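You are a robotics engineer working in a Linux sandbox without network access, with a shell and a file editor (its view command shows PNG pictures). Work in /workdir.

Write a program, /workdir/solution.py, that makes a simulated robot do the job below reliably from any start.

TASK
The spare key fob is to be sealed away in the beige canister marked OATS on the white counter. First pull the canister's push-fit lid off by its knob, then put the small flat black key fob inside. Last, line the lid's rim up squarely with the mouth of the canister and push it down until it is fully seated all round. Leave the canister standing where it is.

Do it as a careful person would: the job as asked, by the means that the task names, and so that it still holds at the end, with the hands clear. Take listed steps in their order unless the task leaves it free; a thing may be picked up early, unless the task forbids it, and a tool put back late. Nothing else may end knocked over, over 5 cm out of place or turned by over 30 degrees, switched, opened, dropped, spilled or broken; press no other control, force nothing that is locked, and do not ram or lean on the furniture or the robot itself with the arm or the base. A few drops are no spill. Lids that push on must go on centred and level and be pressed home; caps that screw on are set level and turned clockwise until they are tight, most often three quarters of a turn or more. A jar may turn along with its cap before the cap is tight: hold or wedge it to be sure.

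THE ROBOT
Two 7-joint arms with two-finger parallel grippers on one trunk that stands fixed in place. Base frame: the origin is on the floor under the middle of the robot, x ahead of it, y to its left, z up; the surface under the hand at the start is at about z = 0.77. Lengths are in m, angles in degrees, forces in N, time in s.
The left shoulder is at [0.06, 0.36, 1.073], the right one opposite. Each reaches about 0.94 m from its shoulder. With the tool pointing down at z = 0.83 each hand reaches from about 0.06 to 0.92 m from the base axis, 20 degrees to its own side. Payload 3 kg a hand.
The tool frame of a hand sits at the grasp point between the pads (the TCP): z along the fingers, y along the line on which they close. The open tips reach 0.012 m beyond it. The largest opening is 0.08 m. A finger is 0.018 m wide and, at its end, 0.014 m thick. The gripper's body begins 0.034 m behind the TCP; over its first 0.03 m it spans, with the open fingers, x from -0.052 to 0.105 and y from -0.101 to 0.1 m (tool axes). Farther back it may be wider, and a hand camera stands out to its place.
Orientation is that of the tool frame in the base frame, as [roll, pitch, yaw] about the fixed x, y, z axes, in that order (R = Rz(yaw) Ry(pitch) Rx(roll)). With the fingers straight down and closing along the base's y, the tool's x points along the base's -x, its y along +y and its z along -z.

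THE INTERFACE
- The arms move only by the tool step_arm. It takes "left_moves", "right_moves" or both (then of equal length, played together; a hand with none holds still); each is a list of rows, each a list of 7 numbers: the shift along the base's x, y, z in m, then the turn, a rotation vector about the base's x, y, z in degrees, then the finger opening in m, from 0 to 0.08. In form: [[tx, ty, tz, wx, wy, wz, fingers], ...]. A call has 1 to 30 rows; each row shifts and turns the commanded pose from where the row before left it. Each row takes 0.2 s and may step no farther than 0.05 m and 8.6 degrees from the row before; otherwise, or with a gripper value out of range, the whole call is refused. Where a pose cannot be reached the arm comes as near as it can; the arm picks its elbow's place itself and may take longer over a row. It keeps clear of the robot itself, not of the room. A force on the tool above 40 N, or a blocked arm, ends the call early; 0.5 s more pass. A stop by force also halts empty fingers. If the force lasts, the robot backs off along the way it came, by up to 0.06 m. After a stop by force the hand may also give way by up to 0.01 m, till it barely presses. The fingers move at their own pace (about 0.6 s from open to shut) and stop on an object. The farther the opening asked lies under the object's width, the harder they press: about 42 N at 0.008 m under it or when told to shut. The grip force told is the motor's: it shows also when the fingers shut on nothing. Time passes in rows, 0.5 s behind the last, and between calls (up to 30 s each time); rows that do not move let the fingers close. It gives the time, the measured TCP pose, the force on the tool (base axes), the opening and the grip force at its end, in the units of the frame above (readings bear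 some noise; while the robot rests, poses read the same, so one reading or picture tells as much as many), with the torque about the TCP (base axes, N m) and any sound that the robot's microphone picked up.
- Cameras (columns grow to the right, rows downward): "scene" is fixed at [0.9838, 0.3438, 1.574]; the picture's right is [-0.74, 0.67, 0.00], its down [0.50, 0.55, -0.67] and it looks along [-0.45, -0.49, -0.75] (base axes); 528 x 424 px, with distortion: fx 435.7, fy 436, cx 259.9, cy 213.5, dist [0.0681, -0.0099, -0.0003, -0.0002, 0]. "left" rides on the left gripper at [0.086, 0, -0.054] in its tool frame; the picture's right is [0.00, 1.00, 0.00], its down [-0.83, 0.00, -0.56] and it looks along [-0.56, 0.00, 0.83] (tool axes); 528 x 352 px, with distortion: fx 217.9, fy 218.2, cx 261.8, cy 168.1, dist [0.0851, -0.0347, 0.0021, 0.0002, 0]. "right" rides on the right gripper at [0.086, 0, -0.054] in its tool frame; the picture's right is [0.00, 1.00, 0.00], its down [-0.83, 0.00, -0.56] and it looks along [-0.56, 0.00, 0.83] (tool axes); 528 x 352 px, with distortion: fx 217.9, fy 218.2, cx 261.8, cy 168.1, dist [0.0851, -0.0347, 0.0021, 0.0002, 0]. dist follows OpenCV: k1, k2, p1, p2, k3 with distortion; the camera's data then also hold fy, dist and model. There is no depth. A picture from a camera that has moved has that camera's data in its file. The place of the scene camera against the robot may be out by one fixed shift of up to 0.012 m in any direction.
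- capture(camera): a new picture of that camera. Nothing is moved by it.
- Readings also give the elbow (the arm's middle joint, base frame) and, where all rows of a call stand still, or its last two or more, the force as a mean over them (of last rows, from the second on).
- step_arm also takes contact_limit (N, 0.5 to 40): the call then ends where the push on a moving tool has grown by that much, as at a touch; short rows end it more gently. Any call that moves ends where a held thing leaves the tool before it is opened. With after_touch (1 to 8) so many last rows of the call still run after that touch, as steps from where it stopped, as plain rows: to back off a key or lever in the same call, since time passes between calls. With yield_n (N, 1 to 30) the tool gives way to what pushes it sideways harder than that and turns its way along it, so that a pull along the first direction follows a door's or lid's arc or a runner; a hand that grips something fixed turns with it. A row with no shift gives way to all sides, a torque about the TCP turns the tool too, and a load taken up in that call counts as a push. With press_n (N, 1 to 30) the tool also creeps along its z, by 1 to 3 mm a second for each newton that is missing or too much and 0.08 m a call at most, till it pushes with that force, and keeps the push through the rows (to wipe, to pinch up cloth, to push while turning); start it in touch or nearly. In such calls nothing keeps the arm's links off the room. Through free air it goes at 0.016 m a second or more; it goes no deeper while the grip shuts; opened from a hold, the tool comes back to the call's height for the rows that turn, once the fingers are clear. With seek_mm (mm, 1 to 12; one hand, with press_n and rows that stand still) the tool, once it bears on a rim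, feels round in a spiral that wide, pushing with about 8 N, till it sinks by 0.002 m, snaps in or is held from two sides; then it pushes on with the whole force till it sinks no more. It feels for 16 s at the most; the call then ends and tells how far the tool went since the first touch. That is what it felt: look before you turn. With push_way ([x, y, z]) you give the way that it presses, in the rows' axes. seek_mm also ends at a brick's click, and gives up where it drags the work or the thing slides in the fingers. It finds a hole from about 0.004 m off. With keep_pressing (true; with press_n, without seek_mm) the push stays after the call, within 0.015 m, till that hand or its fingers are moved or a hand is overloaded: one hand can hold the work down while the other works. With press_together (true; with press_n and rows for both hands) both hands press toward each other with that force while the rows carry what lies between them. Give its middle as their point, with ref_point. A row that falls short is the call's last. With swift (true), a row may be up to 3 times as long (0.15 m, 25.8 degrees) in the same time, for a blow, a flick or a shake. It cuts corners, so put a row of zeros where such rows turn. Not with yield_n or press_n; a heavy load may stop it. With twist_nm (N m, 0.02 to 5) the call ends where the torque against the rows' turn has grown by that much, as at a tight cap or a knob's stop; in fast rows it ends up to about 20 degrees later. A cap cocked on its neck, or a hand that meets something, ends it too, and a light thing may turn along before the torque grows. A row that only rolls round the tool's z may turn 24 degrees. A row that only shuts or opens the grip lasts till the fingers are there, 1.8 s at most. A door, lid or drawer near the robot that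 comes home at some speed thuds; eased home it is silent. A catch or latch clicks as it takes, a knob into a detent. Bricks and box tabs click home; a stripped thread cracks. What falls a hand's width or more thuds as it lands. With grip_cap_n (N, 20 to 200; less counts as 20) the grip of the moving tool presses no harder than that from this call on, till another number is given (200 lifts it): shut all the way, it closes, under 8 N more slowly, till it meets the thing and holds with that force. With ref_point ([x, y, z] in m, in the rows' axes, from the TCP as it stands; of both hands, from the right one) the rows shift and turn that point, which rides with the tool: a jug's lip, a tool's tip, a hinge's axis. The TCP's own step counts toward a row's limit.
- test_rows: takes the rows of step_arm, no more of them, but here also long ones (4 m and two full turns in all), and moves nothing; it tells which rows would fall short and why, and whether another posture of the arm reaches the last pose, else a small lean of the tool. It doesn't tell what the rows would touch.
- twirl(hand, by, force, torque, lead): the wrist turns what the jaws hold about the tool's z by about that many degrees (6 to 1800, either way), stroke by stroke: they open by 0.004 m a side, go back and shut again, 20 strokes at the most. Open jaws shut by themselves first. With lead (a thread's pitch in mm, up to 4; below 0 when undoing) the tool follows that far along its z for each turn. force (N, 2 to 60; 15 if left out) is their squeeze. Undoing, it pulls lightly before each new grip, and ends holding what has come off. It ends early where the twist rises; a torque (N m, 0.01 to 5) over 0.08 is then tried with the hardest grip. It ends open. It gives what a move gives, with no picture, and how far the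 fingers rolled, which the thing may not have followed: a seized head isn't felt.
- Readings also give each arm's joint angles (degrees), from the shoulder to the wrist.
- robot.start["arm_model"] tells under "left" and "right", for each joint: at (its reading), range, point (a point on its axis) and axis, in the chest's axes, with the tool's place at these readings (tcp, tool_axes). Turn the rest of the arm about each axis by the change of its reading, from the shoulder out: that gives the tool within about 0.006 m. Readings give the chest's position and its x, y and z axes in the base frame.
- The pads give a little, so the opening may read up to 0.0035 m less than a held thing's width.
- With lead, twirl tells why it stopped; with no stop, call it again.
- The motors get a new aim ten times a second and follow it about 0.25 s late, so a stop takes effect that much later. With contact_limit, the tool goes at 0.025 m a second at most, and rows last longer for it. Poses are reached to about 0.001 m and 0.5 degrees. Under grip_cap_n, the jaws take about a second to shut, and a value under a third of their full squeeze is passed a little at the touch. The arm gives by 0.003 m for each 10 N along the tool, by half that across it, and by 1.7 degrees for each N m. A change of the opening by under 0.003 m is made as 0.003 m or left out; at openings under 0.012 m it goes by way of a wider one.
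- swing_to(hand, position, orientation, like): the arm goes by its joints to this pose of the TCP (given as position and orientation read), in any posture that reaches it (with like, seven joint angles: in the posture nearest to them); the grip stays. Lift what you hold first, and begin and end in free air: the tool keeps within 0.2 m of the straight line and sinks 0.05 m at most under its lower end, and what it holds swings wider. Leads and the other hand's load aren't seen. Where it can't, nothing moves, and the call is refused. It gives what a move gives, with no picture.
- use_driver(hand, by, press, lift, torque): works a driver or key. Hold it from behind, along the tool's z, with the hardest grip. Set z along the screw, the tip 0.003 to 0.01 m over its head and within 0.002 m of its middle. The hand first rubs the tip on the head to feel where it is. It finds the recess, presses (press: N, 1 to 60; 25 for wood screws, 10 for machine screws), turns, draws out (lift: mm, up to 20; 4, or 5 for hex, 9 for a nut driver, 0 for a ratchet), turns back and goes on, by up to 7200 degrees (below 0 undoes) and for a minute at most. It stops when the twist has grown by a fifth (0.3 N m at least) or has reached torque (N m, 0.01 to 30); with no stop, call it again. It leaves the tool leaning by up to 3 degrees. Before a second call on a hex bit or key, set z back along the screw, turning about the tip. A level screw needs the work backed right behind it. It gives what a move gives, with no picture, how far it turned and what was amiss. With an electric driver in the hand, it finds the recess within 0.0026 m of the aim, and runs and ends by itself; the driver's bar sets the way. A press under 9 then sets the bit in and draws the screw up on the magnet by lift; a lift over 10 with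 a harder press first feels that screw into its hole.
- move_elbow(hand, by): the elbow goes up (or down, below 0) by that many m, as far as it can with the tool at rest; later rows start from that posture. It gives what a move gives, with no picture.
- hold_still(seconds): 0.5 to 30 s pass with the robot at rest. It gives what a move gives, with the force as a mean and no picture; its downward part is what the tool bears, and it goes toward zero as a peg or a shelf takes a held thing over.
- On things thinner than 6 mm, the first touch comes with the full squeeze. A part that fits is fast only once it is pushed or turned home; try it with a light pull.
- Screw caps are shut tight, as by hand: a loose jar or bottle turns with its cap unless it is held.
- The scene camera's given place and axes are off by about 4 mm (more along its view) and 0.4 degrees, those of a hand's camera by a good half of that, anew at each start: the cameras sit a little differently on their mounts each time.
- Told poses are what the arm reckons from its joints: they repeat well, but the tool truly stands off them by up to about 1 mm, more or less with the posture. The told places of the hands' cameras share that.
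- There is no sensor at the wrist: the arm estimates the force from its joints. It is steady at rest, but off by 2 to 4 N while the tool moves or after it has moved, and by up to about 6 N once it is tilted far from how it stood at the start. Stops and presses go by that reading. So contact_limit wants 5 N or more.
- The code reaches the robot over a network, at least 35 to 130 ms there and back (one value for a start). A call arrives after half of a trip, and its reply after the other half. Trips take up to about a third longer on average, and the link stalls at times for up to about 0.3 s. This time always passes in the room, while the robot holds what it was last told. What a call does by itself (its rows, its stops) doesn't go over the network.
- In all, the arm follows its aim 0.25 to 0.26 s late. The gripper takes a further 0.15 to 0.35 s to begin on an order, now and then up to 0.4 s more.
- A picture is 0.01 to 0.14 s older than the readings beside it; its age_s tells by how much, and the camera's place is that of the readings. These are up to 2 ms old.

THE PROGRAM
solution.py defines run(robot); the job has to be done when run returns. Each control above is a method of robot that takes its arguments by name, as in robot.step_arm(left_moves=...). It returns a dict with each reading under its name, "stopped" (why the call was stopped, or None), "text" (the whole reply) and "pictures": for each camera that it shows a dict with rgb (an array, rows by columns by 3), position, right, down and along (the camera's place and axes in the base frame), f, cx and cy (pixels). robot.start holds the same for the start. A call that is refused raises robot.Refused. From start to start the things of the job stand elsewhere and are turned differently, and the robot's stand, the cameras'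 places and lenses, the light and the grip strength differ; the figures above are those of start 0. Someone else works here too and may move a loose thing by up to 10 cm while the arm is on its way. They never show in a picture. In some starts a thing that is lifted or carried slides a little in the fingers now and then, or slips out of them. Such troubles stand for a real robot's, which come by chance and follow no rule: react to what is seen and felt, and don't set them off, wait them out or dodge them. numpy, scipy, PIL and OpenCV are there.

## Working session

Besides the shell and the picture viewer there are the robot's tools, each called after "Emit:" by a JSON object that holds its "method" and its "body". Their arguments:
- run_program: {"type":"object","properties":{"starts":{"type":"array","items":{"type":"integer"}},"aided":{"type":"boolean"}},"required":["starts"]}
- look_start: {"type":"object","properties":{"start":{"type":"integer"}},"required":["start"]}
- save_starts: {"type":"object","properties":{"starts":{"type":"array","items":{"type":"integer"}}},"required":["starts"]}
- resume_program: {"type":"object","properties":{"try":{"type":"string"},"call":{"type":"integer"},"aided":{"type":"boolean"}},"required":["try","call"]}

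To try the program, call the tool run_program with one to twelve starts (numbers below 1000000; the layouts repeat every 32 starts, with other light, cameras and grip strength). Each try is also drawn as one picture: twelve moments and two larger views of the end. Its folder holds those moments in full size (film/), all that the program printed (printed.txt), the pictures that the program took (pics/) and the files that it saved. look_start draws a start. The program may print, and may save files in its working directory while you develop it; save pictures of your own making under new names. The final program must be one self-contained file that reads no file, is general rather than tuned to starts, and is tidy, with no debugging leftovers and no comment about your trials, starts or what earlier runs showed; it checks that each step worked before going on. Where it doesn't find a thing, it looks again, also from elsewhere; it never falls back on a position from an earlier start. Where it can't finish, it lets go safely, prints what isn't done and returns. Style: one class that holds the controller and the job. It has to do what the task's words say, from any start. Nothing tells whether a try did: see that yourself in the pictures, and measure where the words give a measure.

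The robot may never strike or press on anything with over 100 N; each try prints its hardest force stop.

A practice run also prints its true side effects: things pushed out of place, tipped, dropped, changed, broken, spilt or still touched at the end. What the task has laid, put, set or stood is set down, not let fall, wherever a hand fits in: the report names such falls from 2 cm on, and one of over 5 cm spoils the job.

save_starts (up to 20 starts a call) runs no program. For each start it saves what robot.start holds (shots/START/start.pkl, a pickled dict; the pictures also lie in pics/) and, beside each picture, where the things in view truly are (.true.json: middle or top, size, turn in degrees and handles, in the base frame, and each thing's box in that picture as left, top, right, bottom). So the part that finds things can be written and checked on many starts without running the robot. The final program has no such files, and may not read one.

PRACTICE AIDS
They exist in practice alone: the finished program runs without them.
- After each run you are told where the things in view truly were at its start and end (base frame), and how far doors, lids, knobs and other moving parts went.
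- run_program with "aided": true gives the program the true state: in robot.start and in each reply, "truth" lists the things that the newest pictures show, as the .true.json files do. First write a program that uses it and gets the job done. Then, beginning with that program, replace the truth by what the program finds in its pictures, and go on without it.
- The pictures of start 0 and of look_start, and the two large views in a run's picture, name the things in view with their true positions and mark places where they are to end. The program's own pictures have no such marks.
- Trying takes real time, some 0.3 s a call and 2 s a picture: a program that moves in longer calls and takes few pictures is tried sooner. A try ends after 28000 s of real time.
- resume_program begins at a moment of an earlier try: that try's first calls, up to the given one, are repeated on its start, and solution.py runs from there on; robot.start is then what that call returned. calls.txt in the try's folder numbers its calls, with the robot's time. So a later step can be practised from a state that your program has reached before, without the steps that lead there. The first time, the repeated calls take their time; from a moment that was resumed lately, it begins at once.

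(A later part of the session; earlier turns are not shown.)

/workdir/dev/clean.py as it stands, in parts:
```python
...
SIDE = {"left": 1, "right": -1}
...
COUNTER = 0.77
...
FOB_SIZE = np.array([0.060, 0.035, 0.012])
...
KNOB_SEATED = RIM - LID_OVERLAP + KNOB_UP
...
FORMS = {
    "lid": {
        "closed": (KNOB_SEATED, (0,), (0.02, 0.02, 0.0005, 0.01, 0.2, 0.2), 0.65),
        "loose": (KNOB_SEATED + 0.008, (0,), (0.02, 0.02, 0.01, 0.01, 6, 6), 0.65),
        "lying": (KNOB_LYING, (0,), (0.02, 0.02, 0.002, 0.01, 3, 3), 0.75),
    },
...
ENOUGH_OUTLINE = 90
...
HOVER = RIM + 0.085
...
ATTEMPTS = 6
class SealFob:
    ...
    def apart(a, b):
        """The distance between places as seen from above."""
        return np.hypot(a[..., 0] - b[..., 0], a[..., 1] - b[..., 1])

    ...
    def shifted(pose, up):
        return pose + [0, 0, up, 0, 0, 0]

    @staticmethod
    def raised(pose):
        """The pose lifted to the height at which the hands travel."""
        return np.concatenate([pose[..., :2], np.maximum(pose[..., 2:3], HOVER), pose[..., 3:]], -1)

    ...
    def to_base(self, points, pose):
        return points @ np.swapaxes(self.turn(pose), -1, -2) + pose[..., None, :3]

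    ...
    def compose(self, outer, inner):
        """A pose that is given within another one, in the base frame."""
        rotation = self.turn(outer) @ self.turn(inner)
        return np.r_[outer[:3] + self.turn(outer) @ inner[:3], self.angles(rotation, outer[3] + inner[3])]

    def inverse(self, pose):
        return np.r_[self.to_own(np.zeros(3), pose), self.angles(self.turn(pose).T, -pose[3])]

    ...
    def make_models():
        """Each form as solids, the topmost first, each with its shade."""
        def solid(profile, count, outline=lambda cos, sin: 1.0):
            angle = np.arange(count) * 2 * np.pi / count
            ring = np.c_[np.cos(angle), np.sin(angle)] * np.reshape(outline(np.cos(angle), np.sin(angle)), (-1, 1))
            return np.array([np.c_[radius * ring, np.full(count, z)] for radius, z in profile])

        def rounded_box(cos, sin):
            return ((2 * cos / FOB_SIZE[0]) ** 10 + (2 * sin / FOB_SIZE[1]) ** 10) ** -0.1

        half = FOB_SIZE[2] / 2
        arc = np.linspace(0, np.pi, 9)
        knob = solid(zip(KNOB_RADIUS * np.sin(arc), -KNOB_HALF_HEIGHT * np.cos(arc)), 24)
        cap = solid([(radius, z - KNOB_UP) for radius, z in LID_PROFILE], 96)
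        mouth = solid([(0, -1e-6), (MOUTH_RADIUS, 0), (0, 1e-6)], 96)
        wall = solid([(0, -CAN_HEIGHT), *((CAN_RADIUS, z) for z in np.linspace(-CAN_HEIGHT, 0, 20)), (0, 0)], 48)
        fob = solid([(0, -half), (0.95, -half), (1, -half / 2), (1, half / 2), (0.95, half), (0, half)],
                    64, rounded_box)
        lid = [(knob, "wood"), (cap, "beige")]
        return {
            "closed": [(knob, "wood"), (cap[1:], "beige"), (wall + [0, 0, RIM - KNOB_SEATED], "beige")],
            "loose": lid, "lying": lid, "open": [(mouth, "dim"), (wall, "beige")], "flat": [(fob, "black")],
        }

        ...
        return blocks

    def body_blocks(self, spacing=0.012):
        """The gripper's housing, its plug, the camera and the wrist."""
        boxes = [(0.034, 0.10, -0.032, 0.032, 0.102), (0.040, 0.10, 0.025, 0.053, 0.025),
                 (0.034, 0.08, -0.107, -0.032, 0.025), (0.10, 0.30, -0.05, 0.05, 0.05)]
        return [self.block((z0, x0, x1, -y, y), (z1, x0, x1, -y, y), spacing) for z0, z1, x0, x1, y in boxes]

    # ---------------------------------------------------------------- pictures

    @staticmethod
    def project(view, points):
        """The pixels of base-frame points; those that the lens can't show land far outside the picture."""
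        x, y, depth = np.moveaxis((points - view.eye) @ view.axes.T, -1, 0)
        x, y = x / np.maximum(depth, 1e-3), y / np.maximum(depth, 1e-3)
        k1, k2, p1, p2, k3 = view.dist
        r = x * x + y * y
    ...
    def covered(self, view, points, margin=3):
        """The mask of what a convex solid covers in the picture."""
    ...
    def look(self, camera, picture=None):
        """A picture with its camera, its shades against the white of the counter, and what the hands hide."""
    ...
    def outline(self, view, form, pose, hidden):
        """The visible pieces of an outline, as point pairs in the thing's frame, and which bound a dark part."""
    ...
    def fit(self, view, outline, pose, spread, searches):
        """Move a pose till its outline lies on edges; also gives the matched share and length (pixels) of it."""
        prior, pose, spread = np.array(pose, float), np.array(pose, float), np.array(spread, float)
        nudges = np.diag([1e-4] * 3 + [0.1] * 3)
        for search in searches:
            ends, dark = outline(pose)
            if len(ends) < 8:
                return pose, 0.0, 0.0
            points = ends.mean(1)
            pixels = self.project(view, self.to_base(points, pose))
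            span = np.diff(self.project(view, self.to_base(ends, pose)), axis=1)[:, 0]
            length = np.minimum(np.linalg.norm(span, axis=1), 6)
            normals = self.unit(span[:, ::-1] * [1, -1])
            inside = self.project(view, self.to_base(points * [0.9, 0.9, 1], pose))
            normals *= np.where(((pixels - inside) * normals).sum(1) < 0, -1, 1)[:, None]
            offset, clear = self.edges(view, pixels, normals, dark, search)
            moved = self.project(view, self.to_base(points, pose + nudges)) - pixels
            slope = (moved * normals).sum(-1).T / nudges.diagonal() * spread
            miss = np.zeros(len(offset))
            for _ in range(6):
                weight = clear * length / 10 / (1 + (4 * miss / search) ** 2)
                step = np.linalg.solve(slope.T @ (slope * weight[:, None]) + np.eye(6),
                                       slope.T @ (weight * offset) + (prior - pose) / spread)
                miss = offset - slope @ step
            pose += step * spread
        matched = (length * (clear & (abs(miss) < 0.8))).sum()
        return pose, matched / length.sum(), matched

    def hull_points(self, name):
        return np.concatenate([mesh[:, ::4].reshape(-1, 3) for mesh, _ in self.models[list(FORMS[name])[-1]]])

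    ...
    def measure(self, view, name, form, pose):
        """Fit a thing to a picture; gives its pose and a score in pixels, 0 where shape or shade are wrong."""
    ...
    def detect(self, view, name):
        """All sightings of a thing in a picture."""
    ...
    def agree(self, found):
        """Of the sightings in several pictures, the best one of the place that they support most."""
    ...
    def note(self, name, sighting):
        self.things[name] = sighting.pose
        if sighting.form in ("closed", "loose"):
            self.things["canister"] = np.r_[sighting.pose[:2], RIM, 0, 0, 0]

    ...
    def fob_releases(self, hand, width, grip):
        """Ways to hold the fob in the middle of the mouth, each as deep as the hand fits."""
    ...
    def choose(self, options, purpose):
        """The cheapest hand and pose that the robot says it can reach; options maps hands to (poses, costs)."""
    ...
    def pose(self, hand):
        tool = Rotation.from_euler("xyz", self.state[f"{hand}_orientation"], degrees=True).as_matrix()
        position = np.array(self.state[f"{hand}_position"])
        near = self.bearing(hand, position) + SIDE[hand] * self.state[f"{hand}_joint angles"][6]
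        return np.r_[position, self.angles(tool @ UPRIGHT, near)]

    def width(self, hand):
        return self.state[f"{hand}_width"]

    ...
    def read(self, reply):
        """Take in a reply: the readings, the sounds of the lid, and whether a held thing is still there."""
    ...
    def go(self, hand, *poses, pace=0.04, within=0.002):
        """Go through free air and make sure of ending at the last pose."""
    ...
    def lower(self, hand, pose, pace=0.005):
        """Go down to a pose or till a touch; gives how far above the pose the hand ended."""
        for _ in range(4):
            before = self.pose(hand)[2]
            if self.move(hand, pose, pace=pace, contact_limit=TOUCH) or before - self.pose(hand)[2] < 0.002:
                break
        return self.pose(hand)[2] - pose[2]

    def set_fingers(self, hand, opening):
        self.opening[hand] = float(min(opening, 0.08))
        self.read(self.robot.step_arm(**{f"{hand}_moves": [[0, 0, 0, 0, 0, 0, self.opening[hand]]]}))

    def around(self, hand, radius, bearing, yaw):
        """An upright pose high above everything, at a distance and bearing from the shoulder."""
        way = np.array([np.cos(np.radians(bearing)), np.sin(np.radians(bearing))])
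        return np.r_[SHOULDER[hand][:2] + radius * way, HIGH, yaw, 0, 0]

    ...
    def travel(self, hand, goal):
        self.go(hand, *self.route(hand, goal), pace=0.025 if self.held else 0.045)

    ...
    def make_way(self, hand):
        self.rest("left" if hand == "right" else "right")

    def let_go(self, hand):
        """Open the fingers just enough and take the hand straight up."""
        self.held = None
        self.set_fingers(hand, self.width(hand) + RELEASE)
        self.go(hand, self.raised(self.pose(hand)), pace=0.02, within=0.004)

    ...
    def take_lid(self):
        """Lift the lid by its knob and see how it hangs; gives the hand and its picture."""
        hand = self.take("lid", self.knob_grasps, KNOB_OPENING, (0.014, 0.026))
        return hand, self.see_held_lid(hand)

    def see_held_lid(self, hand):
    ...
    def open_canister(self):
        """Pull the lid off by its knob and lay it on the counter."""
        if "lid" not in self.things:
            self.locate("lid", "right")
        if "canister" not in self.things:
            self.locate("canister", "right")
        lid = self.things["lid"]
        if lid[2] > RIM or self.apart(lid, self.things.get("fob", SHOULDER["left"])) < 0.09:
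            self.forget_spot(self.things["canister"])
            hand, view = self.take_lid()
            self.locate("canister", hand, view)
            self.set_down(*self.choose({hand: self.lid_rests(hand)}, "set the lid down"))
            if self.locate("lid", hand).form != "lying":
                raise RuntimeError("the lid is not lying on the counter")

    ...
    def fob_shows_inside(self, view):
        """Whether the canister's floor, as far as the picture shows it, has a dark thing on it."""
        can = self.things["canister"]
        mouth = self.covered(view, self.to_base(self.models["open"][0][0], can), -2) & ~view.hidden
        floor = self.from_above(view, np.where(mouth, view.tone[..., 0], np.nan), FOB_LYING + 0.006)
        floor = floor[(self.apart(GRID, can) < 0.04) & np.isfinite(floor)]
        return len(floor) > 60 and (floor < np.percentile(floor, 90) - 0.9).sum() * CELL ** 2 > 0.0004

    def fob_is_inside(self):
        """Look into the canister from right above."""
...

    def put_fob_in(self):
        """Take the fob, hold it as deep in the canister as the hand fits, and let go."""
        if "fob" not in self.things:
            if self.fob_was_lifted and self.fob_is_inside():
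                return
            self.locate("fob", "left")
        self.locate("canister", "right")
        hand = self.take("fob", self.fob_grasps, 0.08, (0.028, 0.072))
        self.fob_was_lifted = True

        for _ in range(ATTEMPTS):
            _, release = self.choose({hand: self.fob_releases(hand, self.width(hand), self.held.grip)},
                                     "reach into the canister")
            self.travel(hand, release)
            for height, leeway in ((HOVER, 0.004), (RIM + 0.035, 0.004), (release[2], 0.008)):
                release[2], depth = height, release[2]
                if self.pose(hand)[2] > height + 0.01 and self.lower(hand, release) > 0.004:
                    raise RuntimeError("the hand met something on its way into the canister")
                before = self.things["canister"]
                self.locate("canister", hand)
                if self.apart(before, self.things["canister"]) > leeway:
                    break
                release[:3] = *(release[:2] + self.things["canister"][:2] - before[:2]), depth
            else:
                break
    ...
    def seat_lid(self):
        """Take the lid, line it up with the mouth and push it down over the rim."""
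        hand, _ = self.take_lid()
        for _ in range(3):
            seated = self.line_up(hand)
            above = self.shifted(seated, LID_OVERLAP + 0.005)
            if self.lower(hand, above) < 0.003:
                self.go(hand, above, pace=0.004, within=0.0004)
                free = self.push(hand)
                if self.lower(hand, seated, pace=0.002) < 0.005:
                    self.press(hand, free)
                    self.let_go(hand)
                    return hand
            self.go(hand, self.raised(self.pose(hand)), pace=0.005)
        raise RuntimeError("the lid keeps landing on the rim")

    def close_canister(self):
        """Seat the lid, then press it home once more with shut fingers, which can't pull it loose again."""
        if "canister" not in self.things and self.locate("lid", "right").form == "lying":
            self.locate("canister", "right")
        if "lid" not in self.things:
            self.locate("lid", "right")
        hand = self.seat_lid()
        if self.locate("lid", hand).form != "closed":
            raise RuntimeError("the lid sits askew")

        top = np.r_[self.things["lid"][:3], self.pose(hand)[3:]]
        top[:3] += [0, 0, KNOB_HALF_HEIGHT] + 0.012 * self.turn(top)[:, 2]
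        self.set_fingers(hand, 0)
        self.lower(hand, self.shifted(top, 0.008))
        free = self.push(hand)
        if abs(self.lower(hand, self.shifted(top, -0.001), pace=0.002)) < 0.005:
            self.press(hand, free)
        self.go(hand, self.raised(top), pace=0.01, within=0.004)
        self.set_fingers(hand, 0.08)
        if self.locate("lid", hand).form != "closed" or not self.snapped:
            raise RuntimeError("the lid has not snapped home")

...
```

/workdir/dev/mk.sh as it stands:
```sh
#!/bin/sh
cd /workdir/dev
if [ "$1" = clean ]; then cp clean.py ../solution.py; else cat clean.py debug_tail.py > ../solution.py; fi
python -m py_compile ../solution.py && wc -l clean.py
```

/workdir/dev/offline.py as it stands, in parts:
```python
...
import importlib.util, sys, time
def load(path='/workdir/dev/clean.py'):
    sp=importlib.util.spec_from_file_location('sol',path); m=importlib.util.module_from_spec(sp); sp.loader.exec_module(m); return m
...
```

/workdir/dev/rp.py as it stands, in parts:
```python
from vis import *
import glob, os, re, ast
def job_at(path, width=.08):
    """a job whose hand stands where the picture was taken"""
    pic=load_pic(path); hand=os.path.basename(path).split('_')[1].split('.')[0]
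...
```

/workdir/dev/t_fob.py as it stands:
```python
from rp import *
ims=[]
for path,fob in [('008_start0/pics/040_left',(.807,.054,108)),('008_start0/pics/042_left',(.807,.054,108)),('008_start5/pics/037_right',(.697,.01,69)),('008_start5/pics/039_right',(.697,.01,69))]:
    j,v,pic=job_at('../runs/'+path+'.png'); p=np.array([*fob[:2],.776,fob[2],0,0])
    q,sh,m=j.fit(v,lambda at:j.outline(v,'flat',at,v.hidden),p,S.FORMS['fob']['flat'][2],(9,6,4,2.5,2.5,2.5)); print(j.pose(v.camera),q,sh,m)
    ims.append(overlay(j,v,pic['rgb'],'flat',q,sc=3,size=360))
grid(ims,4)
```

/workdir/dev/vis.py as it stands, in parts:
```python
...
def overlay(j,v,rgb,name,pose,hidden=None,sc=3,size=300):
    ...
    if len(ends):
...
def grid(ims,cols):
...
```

View /workdir/dev/t.png

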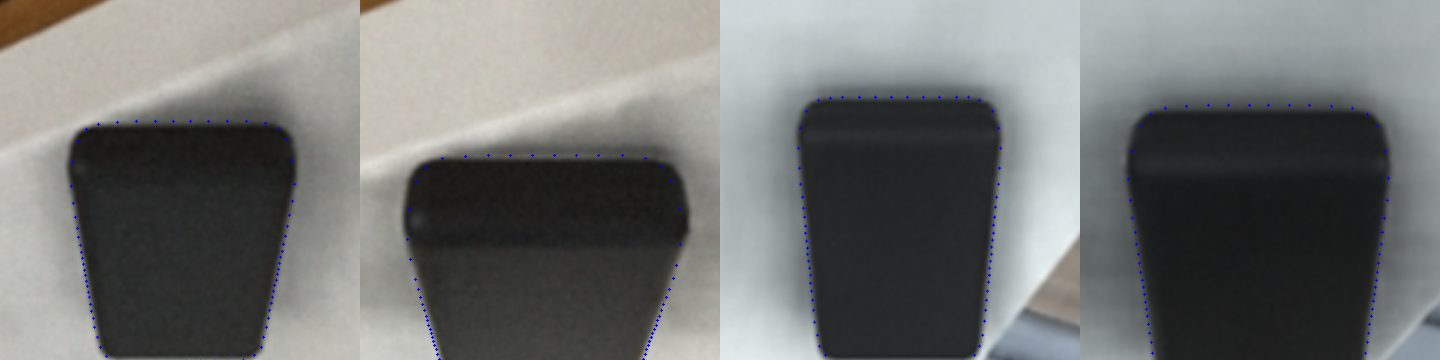

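```bash
cd /workdir/dev && cat > ed.py <<'E'
import sys
P='/workdir/dev/clean.py'
class Ed:
    def __enter__(s): s.s=open(P).read(); return s
    def __exit__(s,t,*a):
        if t is None: open(P,'w').write(s.s)
    def rep(s,a,b):
        assert s.s.count(a)==1,(s.s.count(a),a); s.s=s.s.replace(a,b)
    def method(s,name,new):
        a=s.s.index('    def %s('%name)
        import re
        m=re.compile(r'\n(    def |    @|    # ---|\ndef )').search(s.s,a+10); b=m.start()+1
        s.s=s.s[:a]+(new.strip('\n')+'\n\n' if new.strip() else '')+s.s[b:]
E
python - <<'E'
from ed import *
with Ed() as e:
    e.rep("return ((2 * cos / FOB_SIZE[0]) ** 10 + (2 * sin / FOB_SIZE[1]) ** 10) ** -0.1","return ((2 * cos / FOB_SIZE[0]) ** 16 + (2 * sin / FOB_SIZE[1]) ** 16) ** (-1 / 16)")
    e.rep("""(0.95, -half), (1, -half / 2), (1, half / 2), (0.95, half), (0, half)],
                    64, rounded_box)""","""(0.93, -half), (1, -half / 2), (1, half / 2), (0.93, half), (0, half)],
                    96, rounded_box)""")
    e.rep("        matched = (length * (clear & (abs(miss) < 0.8))).sum()\n","""        tolerance = np.maximum(0.0007 * view.focal[0] / np.linalg.norm(self.to_base(points, pose) - view.eye, axis=1), 0.8)
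        matched = (length * (clear & (abs(miss) < tolerance))).sum()
""")
    e.method('pictures','''
    def pictures(self, first, roam):
        """New pictures from the given camera, then from the others and, if the hands may roam, from other places."""
        for camera in sorted((*SIDE, "scene"), key=lambda camera: camera != first):
            yield self.look(camera)
        for hand in SIDE if roam else ():
            self.make_way(hand)
            for bearing in SIDE[hand] * np.array([-15, -40, 5]):
                self.travel(hand, self.around(hand, 0.62, bearing, bearing))
                yield self.look(hand)
''')
    e.method('locate','''
    def locate(self, name, camera, view=None, roam=False):
        """Look for a thing till it has been seen well enough, and note where it is."""
        found, best = [], None
        for view in itertools.chain([view] if view else [], self.pictures(camera, roam)):
            found.append(self.detect(view, name))
            best = self.agree(found)
            if best and best.support > ENOUGH_OUTLINE:
                break
        if best is None:
            raise RuntimeError(f"the {name} is not to be seen")
        self.note(name, best)
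        return best

    def find(self, *names):
        """Search, also from elsewhere, for those things whose place isn't known."""
        for name in names:
            if name not in self.things:
                self.locate(name, "right", roam=True)
''')
    e.method('take','''
    def approach(self, name, options, opening):
        """Go down to the best pose at a thing, looking at it anew on the way; gives the hand and the pose."""
        for _ in range(ATTEMPTS):
            hand, goal = self.choose(options(), f"reach the {name}")
            self.opening[hand] = opening
            self.travel(hand, goal)
            for height in (HOVER, self.things[name][2] + 0.035, COUNTER):
                stage = self.raised(goal, height)
                if self.pose(hand)[2] > stage[2] + 0.005 and self.lower(hand, stage) > 0.004:
                    raise RuntimeError(f"the hand met something on its way to the {name}")
                before = self.things[name]
                shift = (self.locate(name, hand).pose - before) * [1, 1, 1, name == "fob", 0, 0]
                shift[3] = (shift[3] + 90) % 180 - 90
                if np.linalg.norm(shift[:3]) > 0.007 or abs(shift[3]) > 8:
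                    break
                goal = goal + shift
            else:
                return hand, goal
        raise RuntimeError(f"the {name} is never where it was seen before")

    def take(self, name, grasps, opening, widths):
        """Take hold of a thing and lift it; gives the hand."""
        hand, grasp = self.approach(name, lambda: {hand: grasps(hand) for hand in SIDE}, opening)
        if self.apart(self.pose(hand), grasp) > 0.001:
            self.go(hand, grasp, pace=0.004, within=0.001)
        self.set_fingers(hand, 0)
        if not widths[0] < self.width(hand) < widths[1]:
            self.let_go(hand)
            raise RuntimeError(f"the fingers missed the {name}")
        grip = self.compose(self.inverse(self.pose(hand)), self.things[name])
        if name == "lid":
            grip = self.compose(grip, np.array([0, 0, 0, -grip[3], 0, 0]))
        self.held = SimpleNamespace(name=name, hand=hand, grip=grip, origin=grasp)
        self.go(hand, self.shifted(grasp, 0.015), pace=0.003, within=0.004)
        self.go(hand, self.raised(grasp), pace=0.02)
        return hand
''')
    e.rep('''    def raised(pose):
        """The pose lifted to the height at which the hands travel."""
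        return np.concatenate([pose[..., :2], np.maximum(pose[..., 2:3], HOVER), pose[..., 3:]], -1)''',
'''    def raised(pose, height=HOVER):
        """The pose, lifted if it lies under a height."""
        return np.concatenate([pose[..., :2], np.maximum(pose[..., 2:3], height), pose[..., 3:]], -1)''')
    e.rep('''(0.014, 0.026))
        return hand, self''','''(0.014, 0.026))
        self.snapped = False
        return hand, self''')
    e.rep('''        if "lid" not in self.things:
            self.locate("lid", "right")
        if "canister" not in self.things:
            self.locate("canister", "right")
        lid = self.things["lid"]''','''        self.find("lid", "canister")
        lid = self.things["lid"]''')
    e.method('put_fob_in','''
    def put_fob_in(self):
        """Take the fob, hold it as deep in the canister as the hand fits, and let go."""
        self.find("lid", "canister")
        if "fob" not in self.things and self.fob_was_lifted and self.fob_is_inside():
            return
        self.find("fob")
        hand = self.take("fob", self.fob_grasps, 0.08, (0.028, 0.072))
        self.fob_was_lifted = True
        self.approach("canister", lambda: {hand: self.fob_releases(hand, self.width(hand), self.held.grip)}, 0)
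        self.let_go(hand)
        del self.things["fob"]
        view = self.look(hand)
        self.locate("canister", hand, view)
        if not self.fob_shows_inside(view) and not self.fob_is_inside():
            raise RuntimeError("the fob doesn't show in the canister")
''')
    e.rep("self.go(hand, above, pace=0.004, within=0.0004)","self.go(hand, above, pace=0.004, within=0.0008)")
    e.rep('''        if "canister" not in self.things and self.locate("lid", "right").form == "lying":
            self.locate("canister", "right")
        if "lid" not in self.things:
            self.locate("lid", "right")
        hand = self.seat_lid()
        if self.locate("lid", hand).form != "closed":
            raise RuntimeError("the lid sits askew")
''','''        self.find("lid", "canister")
        hand = self.seat_lid()
        self.check_seat(hand)
''')
    e.rep('''        if self.locate("lid", hand).form != "closed" or not self.snapped:
''','''        self.check_seat(hand)
        if not self.snapped:
''')
    e.rep('''    def close_canister(self):''','''    def check_seat(self, hand):
        lid = self.locate("lid", hand).pose
        if abs(lid[2] - KNOB_SEATED) > 0.004 or abs(lid[4:]).max() > 3:
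            raise RuntimeError("the lid doesn't sit level on the canister")

    def close_canister(self):''')
E
python t_fob.py; python t_det.py 2>&1 | tail -12; ./mk.sh
```

```text
[  0.81   0.05   0.82 -72.29  15.35   0.03] [  0.81   0.05   0.78 108.23  -0.01  -0.  ] 1.0 270.9864574444152
[  0.81   0.05   0.79 -71.8   15.36   0.04] [  0.81   0.05   0.78 108.12   0.02  -0.  ] 1.0 277.354012343031
[ 0.7   0.01  0.82 68.31 -0.04  0.07] [ 0.7   0.01  0.78 68.35  0.01 -0.  ] 1.0 286.64777688143306
[ 0.7   0.01  0.78 68.31 -0.02  0.06] [ 0.7   0.01  0.78 68.33  0.01 -0.  ] 0.9885824409304815 329.8293177322802
21 |  1c178  1c204  5c150 => 1 |  1f 59  2f 60  5f100 => 2 
22 |  2c195  2c132  1c174 => 2 |   --    4f 80  4f 88 => 4 
23 |  2c159  1c115  2c181 => 2 |  3f 73  3f 73  5f 97 => 3 
24 |  1c147  1c245 15c189 => 1 |  4f 50  1f 75 12f108 => 1  flatL(0.96 -0.52)22 flatS(0.80 -0.56)33 flatS(0.80 -0.56)33
25 |  2c182  2c232 10c193 => 2 |  1f 77  2f 67 11f103 => 1  flatS(0.78 -0.44)35
26 |  3c146   --   11c252 => 3 |  4f 78  3f 60 12f112 => 4 
27 |  2c144  6c 89 12c145 => 2 |  3f 32 11f 59 13f 89 =>11 
28 |  2c174  2c237  6c146 => 2 |  2f 79  3f 62  8f 93 => 2 
29 |  2c164  2c213   --   => 2 |  3f 69  3f 73  4f 74 => 3 
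30 |  2c161  1c111   --   => 2 |  6f 66  3f 58 13f110 => 6 
31 |  3c150  2c157 11c167 => 2 |  3f 79  2f 89 12f 72 => 2 
48.41249656677246
973 clean.py
```

Emit:
{"method": "run_program", "body": {"starts": [5,10,18,26], "aided": true}}

```text
start 5: the program ran to its end; ended at 120 s after 83 calls; force stops 0; side effects: none; picture: runs/009_start5/film.png
truly, at the start (base frame, m): canister middle [0.546, -0.181, 0.837], turned 129.0 degrees; key fob middle [0.697, 0.01, 0.776], turned -111.0 degrees; lid middle [0.546, -0.181, 0.913], turned 129.0 degrees; plant stake middle [0.509, -0.325, 0.772], turned -132.0 degrees; power bank middle [0.608, -0.417, 0.778], turned -133.0 degrees
truly, at the end (base frame, m): canister middle [0.547, -0.18, 0.837], turned 129.0 degrees; key fob middle [0.549, -0.18, 0.78], turned -117.0 degrees; lid middle [0.547, -0.18, 0.912], turned 115.0 degrees; plant stake middle [0.509, -0.325, 0.772], turned -132.0 degrees; power bank middle [0.608, -0.417, 0.778], turned -133.0 degrees
truly, parts that move: litter bin lid turns from 0 (shut) to 80 (open) degrees: -0 at the start, -0 to -0 on the way, -0 at the end
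Done: the fob is in the canister and the lid is pressed home.
calls 83 sim 120.5 cpu 6

start 10: the program ran to its end; ended at 174 s after 104 calls; force stops 0; side effects: none; picture: runs/009_start10/film.png
truly, at the start (base frame, m): canister middle [0.717, -0.092, 0.837], turned 48.0 degrees; key fob middle [0.711, 0.052, 0.776], turned -3.0 degrees; lid middle [0.717, -0.092, 0.913], turned 48.0 degrees; paper towel roll middle [0.863, -0.24, 0.918], turned -135.0 degrees; power bank middle [0.573, -0.382, 0.778], turned -133.0 degrees; plant stake middle [0.474, -0.29, 0.772], turned -132.0 degrees
truly, at the end (base frame, m): canister middle [0.717, -0.092, 0.837], turned 49.0 degrees; key fob middle [0.711, 0.052, 0.776], turned -3.0 degrees; power bank middle [0.573, -0.382, 0.778], turned -133.0 degrees; plant stake middle [0.474, -0.29, 0.772], turned -132.0 degrees
truly, parts that move: litter bin lid turns from 0 (shut) to 80 (open) degrees: -0 at the start, -0 to -0 on the way, -0 at the end
Trouble: the fob is not to be seen.
Trouble: the fob is not to be seen.
Trouble: the fob is not to be seen.
Trouble: the fob is not to be seen.
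Trouble: the fob is not to be seen.
Trouble: the fob is not to be seen.
Not done: the fob is not in the canister; the lid is not pressed home.
calls 104 sim 173.6 cpu 12

start 18: the program ran to its end; ended at 135 s after 94 calls; force stops 0; side effects: none; picture: runs/009_start18/film.png
truly, at the start (base frame, m): canister middle [0.703, -0.083, 0.837], turned 169.0 degrees; key fob middle [0.899, 0.22, 0.776], turned 57.0 degrees; lid middle [0.703, -0.083, 0.913], turned 169.0 degrees
truly, at the end (base frame, m): canister middle [0.703, -0.083, 0.837], turned 169.0 degrees; key fob middle [0.69, -0.089, 0.78], turned 94.0 degrees; plant stake middle [0.545, -0.29, 0.772], turned -132.0 degrees
truly, parts that move: litter bin lid turns from 0 (shut) to 80 (open) degrees: -0 at the start, -0 to -0 on the way, -0 at the end; litter bin clasp turns from 0 (shut) to 80 (open) degrees: -0 at the start, -0 to -0 on the way, -0 at the end
Done: the fob is in the canister and the lid is pressed home.
calls 94 sim 134.6 cpu 6

start 26: the program ran to its end; ended at 205 s after 144 calls; force stops 0; side effects: none; picture: runs/009_start26/film.png
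truly, at the start (base frame, m): canister middle [0.82, -0.003, 0.837], turned -32.0 degrees; key fob middle [0.762, 0.108, 0.776], turned -16.0 degrees; lid middle [0.82, -0.003, 0.913], turned -32.0 degrees; plant stake middle [0.545, -0.219, 0.772], turned -132.0 degrees
truly, at the end (base frame, m): canister middle [0.82, -0.003, 0.837], turned -32.0 degrees; key fob middle [0.733, 0.047, 0.776], turned -16.0 degrees
truly, parts that move: litter bin lid turns from 0 (shut) to 80 (open) degrees: -0 at the start, -0 to -0 on the way, -0 at the end
Trouble: the fob is never where it was seen before.
Trouble: there is no clear way to reach the fob.
Trouble: there is no clear way to reach the fob.
Trouble: there is no clear way to reach the fob.
Trouble: there is no clear way to reach the fob.
Trouble: there is no clear way to reach the fob.
Not done: the fob is not in the canister; the lid is not pressed home.
calls 144 sim 205.2 cpu 17
```

```bash
cd /workdir && cat > dev/lg.sh <<'E'
#!/bin/sh
# lg.sh run from to : compact log
cut -c1-260 /workdir/runs/$1/log.txt | sed -e 's/stopped in row \([0-9]*\) ([a-z]* hand): the force on the tool changed.*/touch/' -e 's/ \+/ /g' | sed -n "${2:-1},${3:-400}p"
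E
chmod +x dev/lg.sh; dev/lg.sh 009_start10 1 200| grep -A22 'CHOOSE reach the fob' | head -40; echo; dev/lg.sh 009_start26 | grep -v capture | grep -B8 -A60 -m1 'CHOOSE reach the fob' | cut -c1-170
```

```text
 CHOOSE reach the fob {'left': 5.41, 'right': 5.87}
22 36s r 8 [0.4790 -0.3608 1.1998|25.3 0.2 0.4] F [-0.5, -0.2, -1.3] w 0.0255 q7 -23.6 c(0.717 -0.092 0.837 t0) l(0.538 -0.141 0.792 t0) k(0.711 0.052 0.776 t0)
 -> left [0.7085 0.0530 0.7840|-92.6 0.0 0.0] [ 0.635 -67.244]
24 40s l 19 [0.7085 0.0528 0.9896|-92.7 -0.3 -0.1] F [0.4, 0.6, 0.6] w 0.08 q7 -66.5 c(0.717 -0.092 0.837 t0) l(0.538 -0.141 0.792 t0) k(0.711 0.052 0.776 t0)
25 capture left
 see fob flat left [0.7113 0.0506 0.7760|-3.0 0.0 0.0] 154/154 err mm [ 0.3 -1.4 0. ]
26 47s l 30 c [0.7111 0.0502 0.8397|-92.6 0.3 0.0] F [0.6, 0.1, 1.1] w 0.08 q7 -66.8 c(0.717 -0.092 0.837 t0) l(0.538 -0.141 0.792 t0) k(0.711 0.052 0.776 t0)
27 49s l 6 c [0.7121 0.0495 0.8101|-92.6 0.3 0.1] F [0.2, -0.3, 0.4] w 0.08 q7 -66.7 c(0.717 -0.092 0.837 t0) l(0.538 -0.141 0.792 t0) k(0.711 0.052 0.776 t0)
28 capture left
29 capture right
30 capture scene
TROUBLE RuntimeError: the fob is not to be seen ['run', 'put_fob_in', 'take', 'approach', 'locate']
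31 51s r 0 [0.4797 -0.3605 1.1995|25.1 -0.0 0.3] F [-1.2, 0.9, -0.9] w 0.0255 q7 -23.3 c(0.717 -0.092 0.837 t0) l(0.538 -0.141 0.792 t0) k(0.711 0.052 0.776 t0)
32 57s l 23 [0.4819 0.3596 1.1999|-25.4 0.1 -0.1] F [0.2, 0.0, 0.2] w 0.08 q7 -23.4 c(0.717 -0.092 0.837 t0) l(0.538 -0.141 0.792 t0) k(0.711 0.052 0.776 t0)
33 capture right
 see lid lying right [0.5378 -0.1419 0.8091|0.0 0.2 0.4] 132/132 err mm [-0.2 -0.9 0.1]
34 capture right
 see canister open right [0.7176 -0.0919 0.9050|0.0 0.1 -0.0] 181/181 err mm [ 0.6 0.1 -0. ]
35 capture right
36 capture left
 see fob flat left [0.7089 0.0545 0.7760|-1.2 0.0 0.0] 61/116 err mm [-2.1 2.5 0. ]
 CHOOSE reach the fob {'left': 5.42, 'right': 5.82}
 -> left [0.7089 0.0545 0.7840|-91.2 0.0 0.0] [ 0.634 -65.997]
38 64s l 19 [0.7075 0.0555 0.9913|-91.0 -0.1 0.3] F [-0.1, 0.3, 0.0] w 0.08 q7 -64.8 c(0.717 -0.092 0.837 t0) l(0.538 -0.141 0.792 t0) k(0.711 0.052 0.776 t0)
39 65s l 1 [0.7084 0.0538 0.9892|-91.5 -0.1 -0.2] F [-0.3, 0.1, 0.4] w 0.08 q7 -65.4 c(0.717 -0.092 0.837 t0) l(0.538 -0.141 0.792 t0) k(0.711 0.052 0.776 t0)
40 capture left
 see fob flat left [0.7114 0.0506 0.7760|-3.1 0.0 -0.0] 154/154 err mm [ 0.4 -1.4 0. ]
41 72s l 30 c [0.7118 0.0508 0.8421|-92.3 -0.2 0.1] F [-0.4, -0.4, 1.8] w 0.08 q7 -66.1 c(0.717 -0.092 0.837 t0) l(0.538 -0.141 0.792 t0) k(0.711 0.052 0.776 t0)
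42 74s l 6 c [0.7122 0.0504 0.8124|-92.8 -0.2 0.1] F [-0.3, 1.7, 0.3] w 0.08 q7 -66.4 c(0.717 -0.092 0.837 t0) l(0.538 -0.141 0.792 t0) k(0.711 0.052 0.776 t0)
43 capture left
44 capture right
45 capture scene
TROUBLE RuntimeError: the fob is not to be seen ['run', 'put_fob_in', 'take', 'approach', 'locate']
46 76s r 0 [0.4797 -0.3605 1.1995|25.1 -0.0 0.3] F [-0.3, 0.6, 1.0] w 0.0255 q7 -23.3 c(0.717 -0.092 0.837 t0) l(0.538 -0.141 0.792 t0) k(0.711 0.052 0.776 t0)
47 81s l 22 [0.4791 0.3597 1.1999|-24.9 0.3 -0.1] F [0.0, 0.0, -0.3] w 0.08 q7 -23.2 c(0.717 -0.092 0.837 t0) l(0.538 -0.141 0.792 t0) k(0.711 0.052 0.776 t0)
48 capture right
 see lid lying right [0.5380 -0.1420 0.8090|0.0 0.2 0.3] 129/129 err mm [-0. -1. 0.]
49 capture right
 see canister open right [0.7176 -0.0920 0.9050|0.0 0.1 -0.0] 180/180 err mm [ 0.6 0. -0. ]
50 capture right

 CHOOSE set the lid down {'left': 2.27}
 -> left [0.6177 -0.0603 0.8132|-35.6 20.5 0.1] [0.552 3.512]
14 22s l 10 [0.6180 -0.0604 0.9892|-35.3 20.4 -0.2] F [-0.8, 0.8, -3.2] w 0.0195 q7 9.4 c(0.820 -0.003 0.837 t0) l(0.617 -0.060 0.969 t0) k(0.762 0.108 0.776 t0)
15 29s l 30 c [0.6179 -0.0608 0.8423|-36.0 20.9 0.4] F [-1.0, 0.1, -2.3] w 0.0195 q7 14.6 c(0.820 -0.003 0.837 t0) l(0.617 -0.060 0.822 t1) k(0.762 0.108 0.776 t0)
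16 30s l 4 c [0.6176 -0.0613 0.8234|-36.1 20.9 0.4] F [-0.8, -0.3, -1.2] w 0.0195 q7 15.1 c(0.820 -0.003 0.837 t0) l(0.617 -0.061 0.803 t1) k(0.762 0.108 0.776 t0)
17 32s l 1 [0.6177 -0.0611 0.8234|-36.0 20.9 0.4] F [-0.8, -0.3, -0.7] w 0.0254 q7 15.1 c(0.820 -0.003 0.837 t0) l(0.614 -0.059 0.792 t0) k(0.762 0.108 0.776 t0)
18 34s l 9 [0.6174 -0.0598 0.9896|-36.0 20.8 0.3] F [-1.2, -1.1, -3.1] w 0.0254 q7 9.0 c(0.820 -0.003 0.837 t0) l(0.614 -0.059 0.792 t0) k(0.762 0.108 0.776 t0)
 see lid lying left [0.6140 -0.0584 0.8080|-37.7 -0.1 0.0] 189/189 err mm [-0. 0.6 -1. ]
 CHOOSE reach the fob {'left': 3.97, 'right': 8.2}
 -> left [0.7468 0.1109 0.7853|-16.7 9.0 0.0] [0.619 3.993]
21 37s l 6 [0.7468 0.1101 0.9893|-16.7 8.9 -0.2] F [-1.6, 0.0, -0.2] w 0.08 q7 6.7 c(0.820 -0.003 0.837 t0) l(0.614 -0.059 0.792 t0) k(0.762 0.108 0.776 t0)
 see fob flat left [0.7618 0.1088 0.7760|163.8 0.0 -0.0] 156/156 err mm [-0.2 0.8 0. ]
23 44s l 30 c [0.7497 0.1135 0.8398|-16.7 9.0 -0.1] F [-1.4, 0.2, -1.3] w 0.08 q7 7.8 c(0.820 -0.003 0.837 t0) l(0.614 -0.059 0.792 t0) k(0.733 0.048 0.776 t0)
24 46s l 6 c [0.7510 0.1135 0.8096|-16.2 9.0 -0.1] F [-0.8, -0.1, -1.3] w 0.08 q7 8.4 c(0.820 -0.003 0.837 t0) l(0.614 -0.059 0.792 t0) k(0.733 0.047 0.776 t0)
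 see fob flat right [0.7282 0.0459 0.7760|163.7 -0.0 0.0] 54/54 err mm [-4.8 -1.1 -0. ]
 CHOOSE reach the fob {'left': 7.32, 'right': 8.34}
 -> left [0.7167 0.0492 0.7860|3.7 15.0 0.0] [ 0.605 43.439]
29 49s l 9 [0.7165 0.0490 0.9902|3.8 15.4 0.2] F [-0.5, 1.4, -0.7] w 0.08 q7 38.2 c(0.820 -0.003 0.837 t0) l(0.614 -0.059 0.792 t0) k(0.733 0.047 0.776 t0)
 see fob flat left [0.7322 0.0472 0.7760|163.9 0.0 0.0] 169/169 err mm [-0.8 0.2 -0. ]
31 56s l 30 c [0.7196 0.0486 0.8405|3.7 14.9 -0.2] F [-0.8, -0.4, -0.2] w 0.08 q7 42.0 c(0.820 -0.003 0.837 t0) l(0.614 -0.059 0.792 t0) k(0.733 0.047 0.776 t0)
32 58s l 6 c [0.7196 0.0493 0.8102|3.7 14.9 -0.2] F [-0.3, -0.4, -0.1] w 0.08 q7 42.6 c(0.820 -0.003 0.837 t0) l(0.614 -0.059 0.792 t0) k(0.733 0.047 0.776 t0)
 see fob flat scene [0.7420 0.0560 0.7760|163.8 0.0 -0.0] 73/73 err mm [9. 9. 0.]
 CHOOSE reach the fob {'left': 6.58, 'right': 7.73}
 -> left [0.7305 0.0594 0.7863|-6.2 18.0 0.0] [ 0.603 31.47 ]
37 61s l 6 [0.7313 0.0588 0.9909|-6.2 17.5 0.0] F [-1.2, -0.4, -0.3] w 0.08 q7 26.9 c(0.820 -0.003 0.837 t0) l(0.614 -0.059 0.792 t0) k(0.733 0.047 0.776 t0)
 see fob flat left [0.7324 0.0476 0.7760|-16.0 -0.0 -0.0] 189/189 err mm [-0.6 0.6 -0. ]
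 CHOOSE reach the fob {'left': 7.6, 'right': 8.61}
 -> left [0.7209 0.0509 0.7863|4.0 18.0 0.0] [ 0.603 48.392]
40 63s l 3 [0.7204 0.0509 0.9887|4.0 18.2 -0.2] F [-0.4, 0.0, -1.3] w 0.08 q7 40.5 c(0.820 -0.003 0.837 t0) l(0.614 -0.059 0.792 t0) k(0.733 0.047 0.776 t0)
 see fob flat left [0.7327 0.0474 0.7760|-16.0 -0.0 -0.0] 181/181 err mm [-0.3 0.4 -0. ]
42 70s l 30 c [0.7208 0.0510 0.8426|3.9 17.9 0.1] F [-0.3, 0.1, -0.3] w 0.08 q7 44.8 c(0.820 -0.003 0.837 t0) l(0.614 -0.059 0.792 t0) k(0.733 0.047 0.776 t0)
43 72s l 6 c [0.7206 0.0511 0.8128|3.9 17.9 0.1] F [-0.5, 1.5, -1.7] w 0.08 q7 45.6 c(0.820 -0.003 0.837 t0) l(0.614 -0.059 0.792 t0) k(0.733 0.047 0.776 t0)
 see fob flat scene [0.7420 0.0560 0.7760|163.9 0.0 -0.0] 74/74 err mm [9. 9. 0.]
 CHOOSE reach the fob {'left': 6.58, 'right': 7.73}
 -> left [0.7305 0.0594 0.7863|-6.1 18.0 0.0] [ 0.603 31.504]
48 75s l 6 [0.7303 0.0591 0.9906|-6.2 18.1 0.1] F [-1.6, -0.6, -2.2] w 0.08 q7 27.1 c(0.820 -0.003 0.837 t0) l(0.614 -0.059 0.792 t0) k(0.733 0.047 0.776 t0)
 see fob flat left [0.7324 0.0477 0.7760|-16.1 -0.0 0.0] 190/190 err mm [-0.6 0.7 -0. ]
 CHOOSE reach the fob {'left': 7.59, 'right': 8.6}
 -> left [0.7209 0.0510 0.7863|3.9 18.0 0.0] [ 0.603 48.256]
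51 76s l 3 [0.7213 0.0519 0.9896|4.1 18.1 -0.1] F [-1.0, 0.5, -0.3] w 0.08 q7 40.1 c(0.820 -0.003 0.837 t0) l(0.614 -0.059 0.792 t0) k(0.733 0.047 0.776 t0)
 see fob flat left [0.7323 0.0473 0.7760|-16.2 -0.0 -0.0] 182/182 err mm [-0.7 0.3 -0. ]
53 83s l 30 c [0.7210 0.0513 0.8398|3.9 18.1 -0.1] F [-0.4, -0.7, -0.1] w 0.08 q7 44.4 c(0.820 -0.003 0.837 t0) l(0.614 -0.059 0.792 t0) k(0.733 0.047 0.776 t0)
54 85s l 6 c [0.7208 0.0512 0.8099|3.9 18.1 0.0] F [-1.1, 0.6, -0.4] w 0.08 q7 45.3 c(0.820 -0.003 0.837 t0) l(0.614 -0.059 0.792 t0) k(0.733 0.047 0.776 t0)
 see fob flat scene [0.7420 0.0560 0.7760|163.8 0.0 -0.0] 74/74 err mm [9. 9. 0.]
TROUBLE RuntimeError: the fob is never where it was seen before ['run', 'put_fob_in', 'take', 'approach']
58 88s r 0 [0.4804 -0.3593 1.1998|25.1 -0.0 0.0] F [-0.5, 1.5, -1.7] w 0.08 q7 -22.3 c(0.820 -0.003 0.837 t0) l(0.614 -0.059 0.792 t0) k(0.733 0.047 0.776 t0)
59 92s l 15 [0.4807 0.3604 1.1998|-25.3 -0.2 -0.1] F [-0.3, 0.9, 0.2] w 0.08 q7 -22.6 c(0.820 -0.003 0.837 t0) l(0.614 -0.059 0.792 t0) k(0.733 0.047 0.776 t0)
 see lid lying right [0.6099 -0.0600 0.8090|-0.0 0.1 0.5] 128/128 err mm [-4.1 -1. -0. ]
 see canister open right [0.8146 -0.0045 0.9050|0.0 -0.0 0.0] 185/185 err mm [-5.4 -1.5 -0. ]
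 see fob flat right [0.7281 0.0458 0.7760|162.9 -0.0 0.0] 60/104 err mm [-4.9 -1.2 -0. ]
 CHOOSE reach the fob {'left': 7.58, 'right': 8.68}
 -> left [0.7166 0.0493 0.7863|2.9 18.0 0.0] [ 0.599 47.53 ]
65 97s l 11 [0.7162 0.0508 0.9896|2.9 18.2 -0.2] F [-1.2, 0.1, -0.5] w 0.08 q7 39.9 c(0.820 -0.003 0.837 t0) l(0.614 -0.059 0.792 t0) k(0.733 0.047 0.776 t0)
 see fob flat left [0.7323 0.0475 0.7760|164.0 0.0 -0.0] 177/177 err mm [-0.7 0.5 -0. ]
67 105s l 30 c [0.7192 0.0493 0.8401|3.8 17.7 0.2] F [-1.1, 0.4, 0.2] w 0.08 q7 45.4 c(0.820 -0.003 0.837 t0) l(0.614 -0.059 0.792 t0) k(0.733 0.047 0.776 t0)
68 106s l 6 c [0.7193 0.0500 0.8093|3.8 17.8 0.1] F [-0.8, 0.0, 0.6] w 0.08 q7 46.2 c(0.820 -0.003 0.837 t0) l(0.614 -0.059 0.792 t0) k(0.733 0.047 0.776 t0)
 see fob flat scene [0.7420 0.0560 0.7760|-15.5 0.0 0.0] 71/71 err mm [9. 9. 0.]
 CHOOSE reach the fob {'left': 7.66, 'right': 9.16}
 -> left [0.7304 0.0592 0.7860|-35.5 15.0 0.0] [ 0.607 -17.586]
73 110s l 11 [0.7303 0.0585 0.9903|-35.4 15.0 0.0] F [-0.9, 0.7, -0.5] w 0.08 q7 -7.8 c(0.820 -0.003 0.837 t0) l(0.614 -0.059 0.792 t0) k(0.733 0.047 0.776 t0)
 see fob flat left [0.7329 0.0481 0.7760|-16.0 -0.0 0.0] 176/176 err mm [-0.1 1.1 -0. ]
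 CHOOSE reach the fob {'left': inf, 'right': inf}
TROUBLE RuntimeError: there is no clear way to reach the fob ['run', 'put_fob_in', 'take', 'approach', 'choose', 'choose']
75 112s r 0 [0.4805 -0.3593 1.1998|25.1 -0.0 0.0] F [0.3, -0.9, -1.3] w 0.08 q7 -22.3 c(0.820 -0.003 0.837 t0) l(0.614 -0.059 0.792 t0) k(0.733 0.047 0.776 t0)
76 115s l 11 [0.4804 0.3601 1.2001|-24.9 -0.1 -0.3] F [-0.2, -0.1, -0.7] w 0.08 q7 -27.4 c(0.820 -0.003 0.837 t0) l(0.614 -0.059 0.792 t0) k(0.733 0.047 0.776 t0)
 see lid lying right [0.6099 -0.0597 0.8089|-0.0 -0.1 0.5] 123/123 err mm [-4.1 -0.7 -0.1]
 see canister open right [0.8145 -0.0046 0.9050|0.0 -0.0 0.0] 188/188 err mm [-5.5 -1.6 -0. ]
 see fob flat right [0.7282 0.0458 0.7760|162.3 -0.0 0.0] 60/107 err mm [-4.8 -1.2 -0. ]
 CHOOSE reach the fob {'left': 7.58, 'right': 8.69}
```

```bash
cd /workdir/dev && ls ../runs/009_start10/pics/*left.png | head -5;  ls ../runs/009_start26/pics/*left.png | sed -n 6,12p; cat > t_fob.py <<'E'
from rp import *
ims=[]
L=sorted(glob.glob('../runs/009_start10/pics/*left.png')); M=sorted(glob.glob('../runs/009_start26/pics/*left.png'))
for path,fob in [(L[2],(.711,.051,-3)),(M[9],(.733,.047,-16)),(M[10],(.733,.047,-16))]:
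    j,v,pic=job_at(path); p=np.array([*fob[:2],.776,fob[2],0,0])
    q,sh,m=j.fit(v,lambda at:j.outline(v,'flat',at,v.hidden),p,S.FORMS['fob']['flat'][2],(9,6,4,2.5,2.5,2.5)); print(j.pose(v.camera),q,sh,m,j.measure(v,'fob','flat',p)[1],np.median(v.tone[j.covered(v,j.to_base(j.hull_points('fob'),q),-2)],0))
    ims.append(overlay(j,v,pic['rgb'],'flat',q,sc=2,size=460))
grid(ims,3)
E
python t_fob.py
```

```text
../runs/009_start10/pics/000_left.png
../runs/009_start10/pics/031_left.png
../runs/009_start10/pics/035_left.png
../runs/009_start10/pics/044_left.png
../runs/009_start10/pics/049_left.png
../runs/009_start26/pics/024_left.png
../runs/009_start26/pics/027_left.png
../runs/009_start26/pics/031_left.png
../runs/009_start26/pics/036_left.png
../runs/009_start26/pics/040_left.png
../runs/009_start26/pics/045_left.png
../runs/009_start26/pics/048_left.png
[  0.71   0.05   0.81 -92.57   0.45  -0.03] [ 0.71  0.05  0.78 -3.17 -0.    0.01] 0.7047426843326042 230.6334309619508 0.0 [-1.75  0.01  0.01]
[ 0.72  0.05  0.81  3.58 15.17 -0.11] [  0.73   0.05   0.78 -15.99  -0.01  -0.  ] 0.7603217139741224 182.89194742976764 0.0 [-1.83  0.06  0.03]
[ 0.73  0.06  0.99 -6.25 17.73  0.03] [  0.73   0.05   0.78 -15.97  -0.    -0.  ] 1.0 188.2755401063139 188.2755401063139 [-1.61  0.01  0.01]
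```

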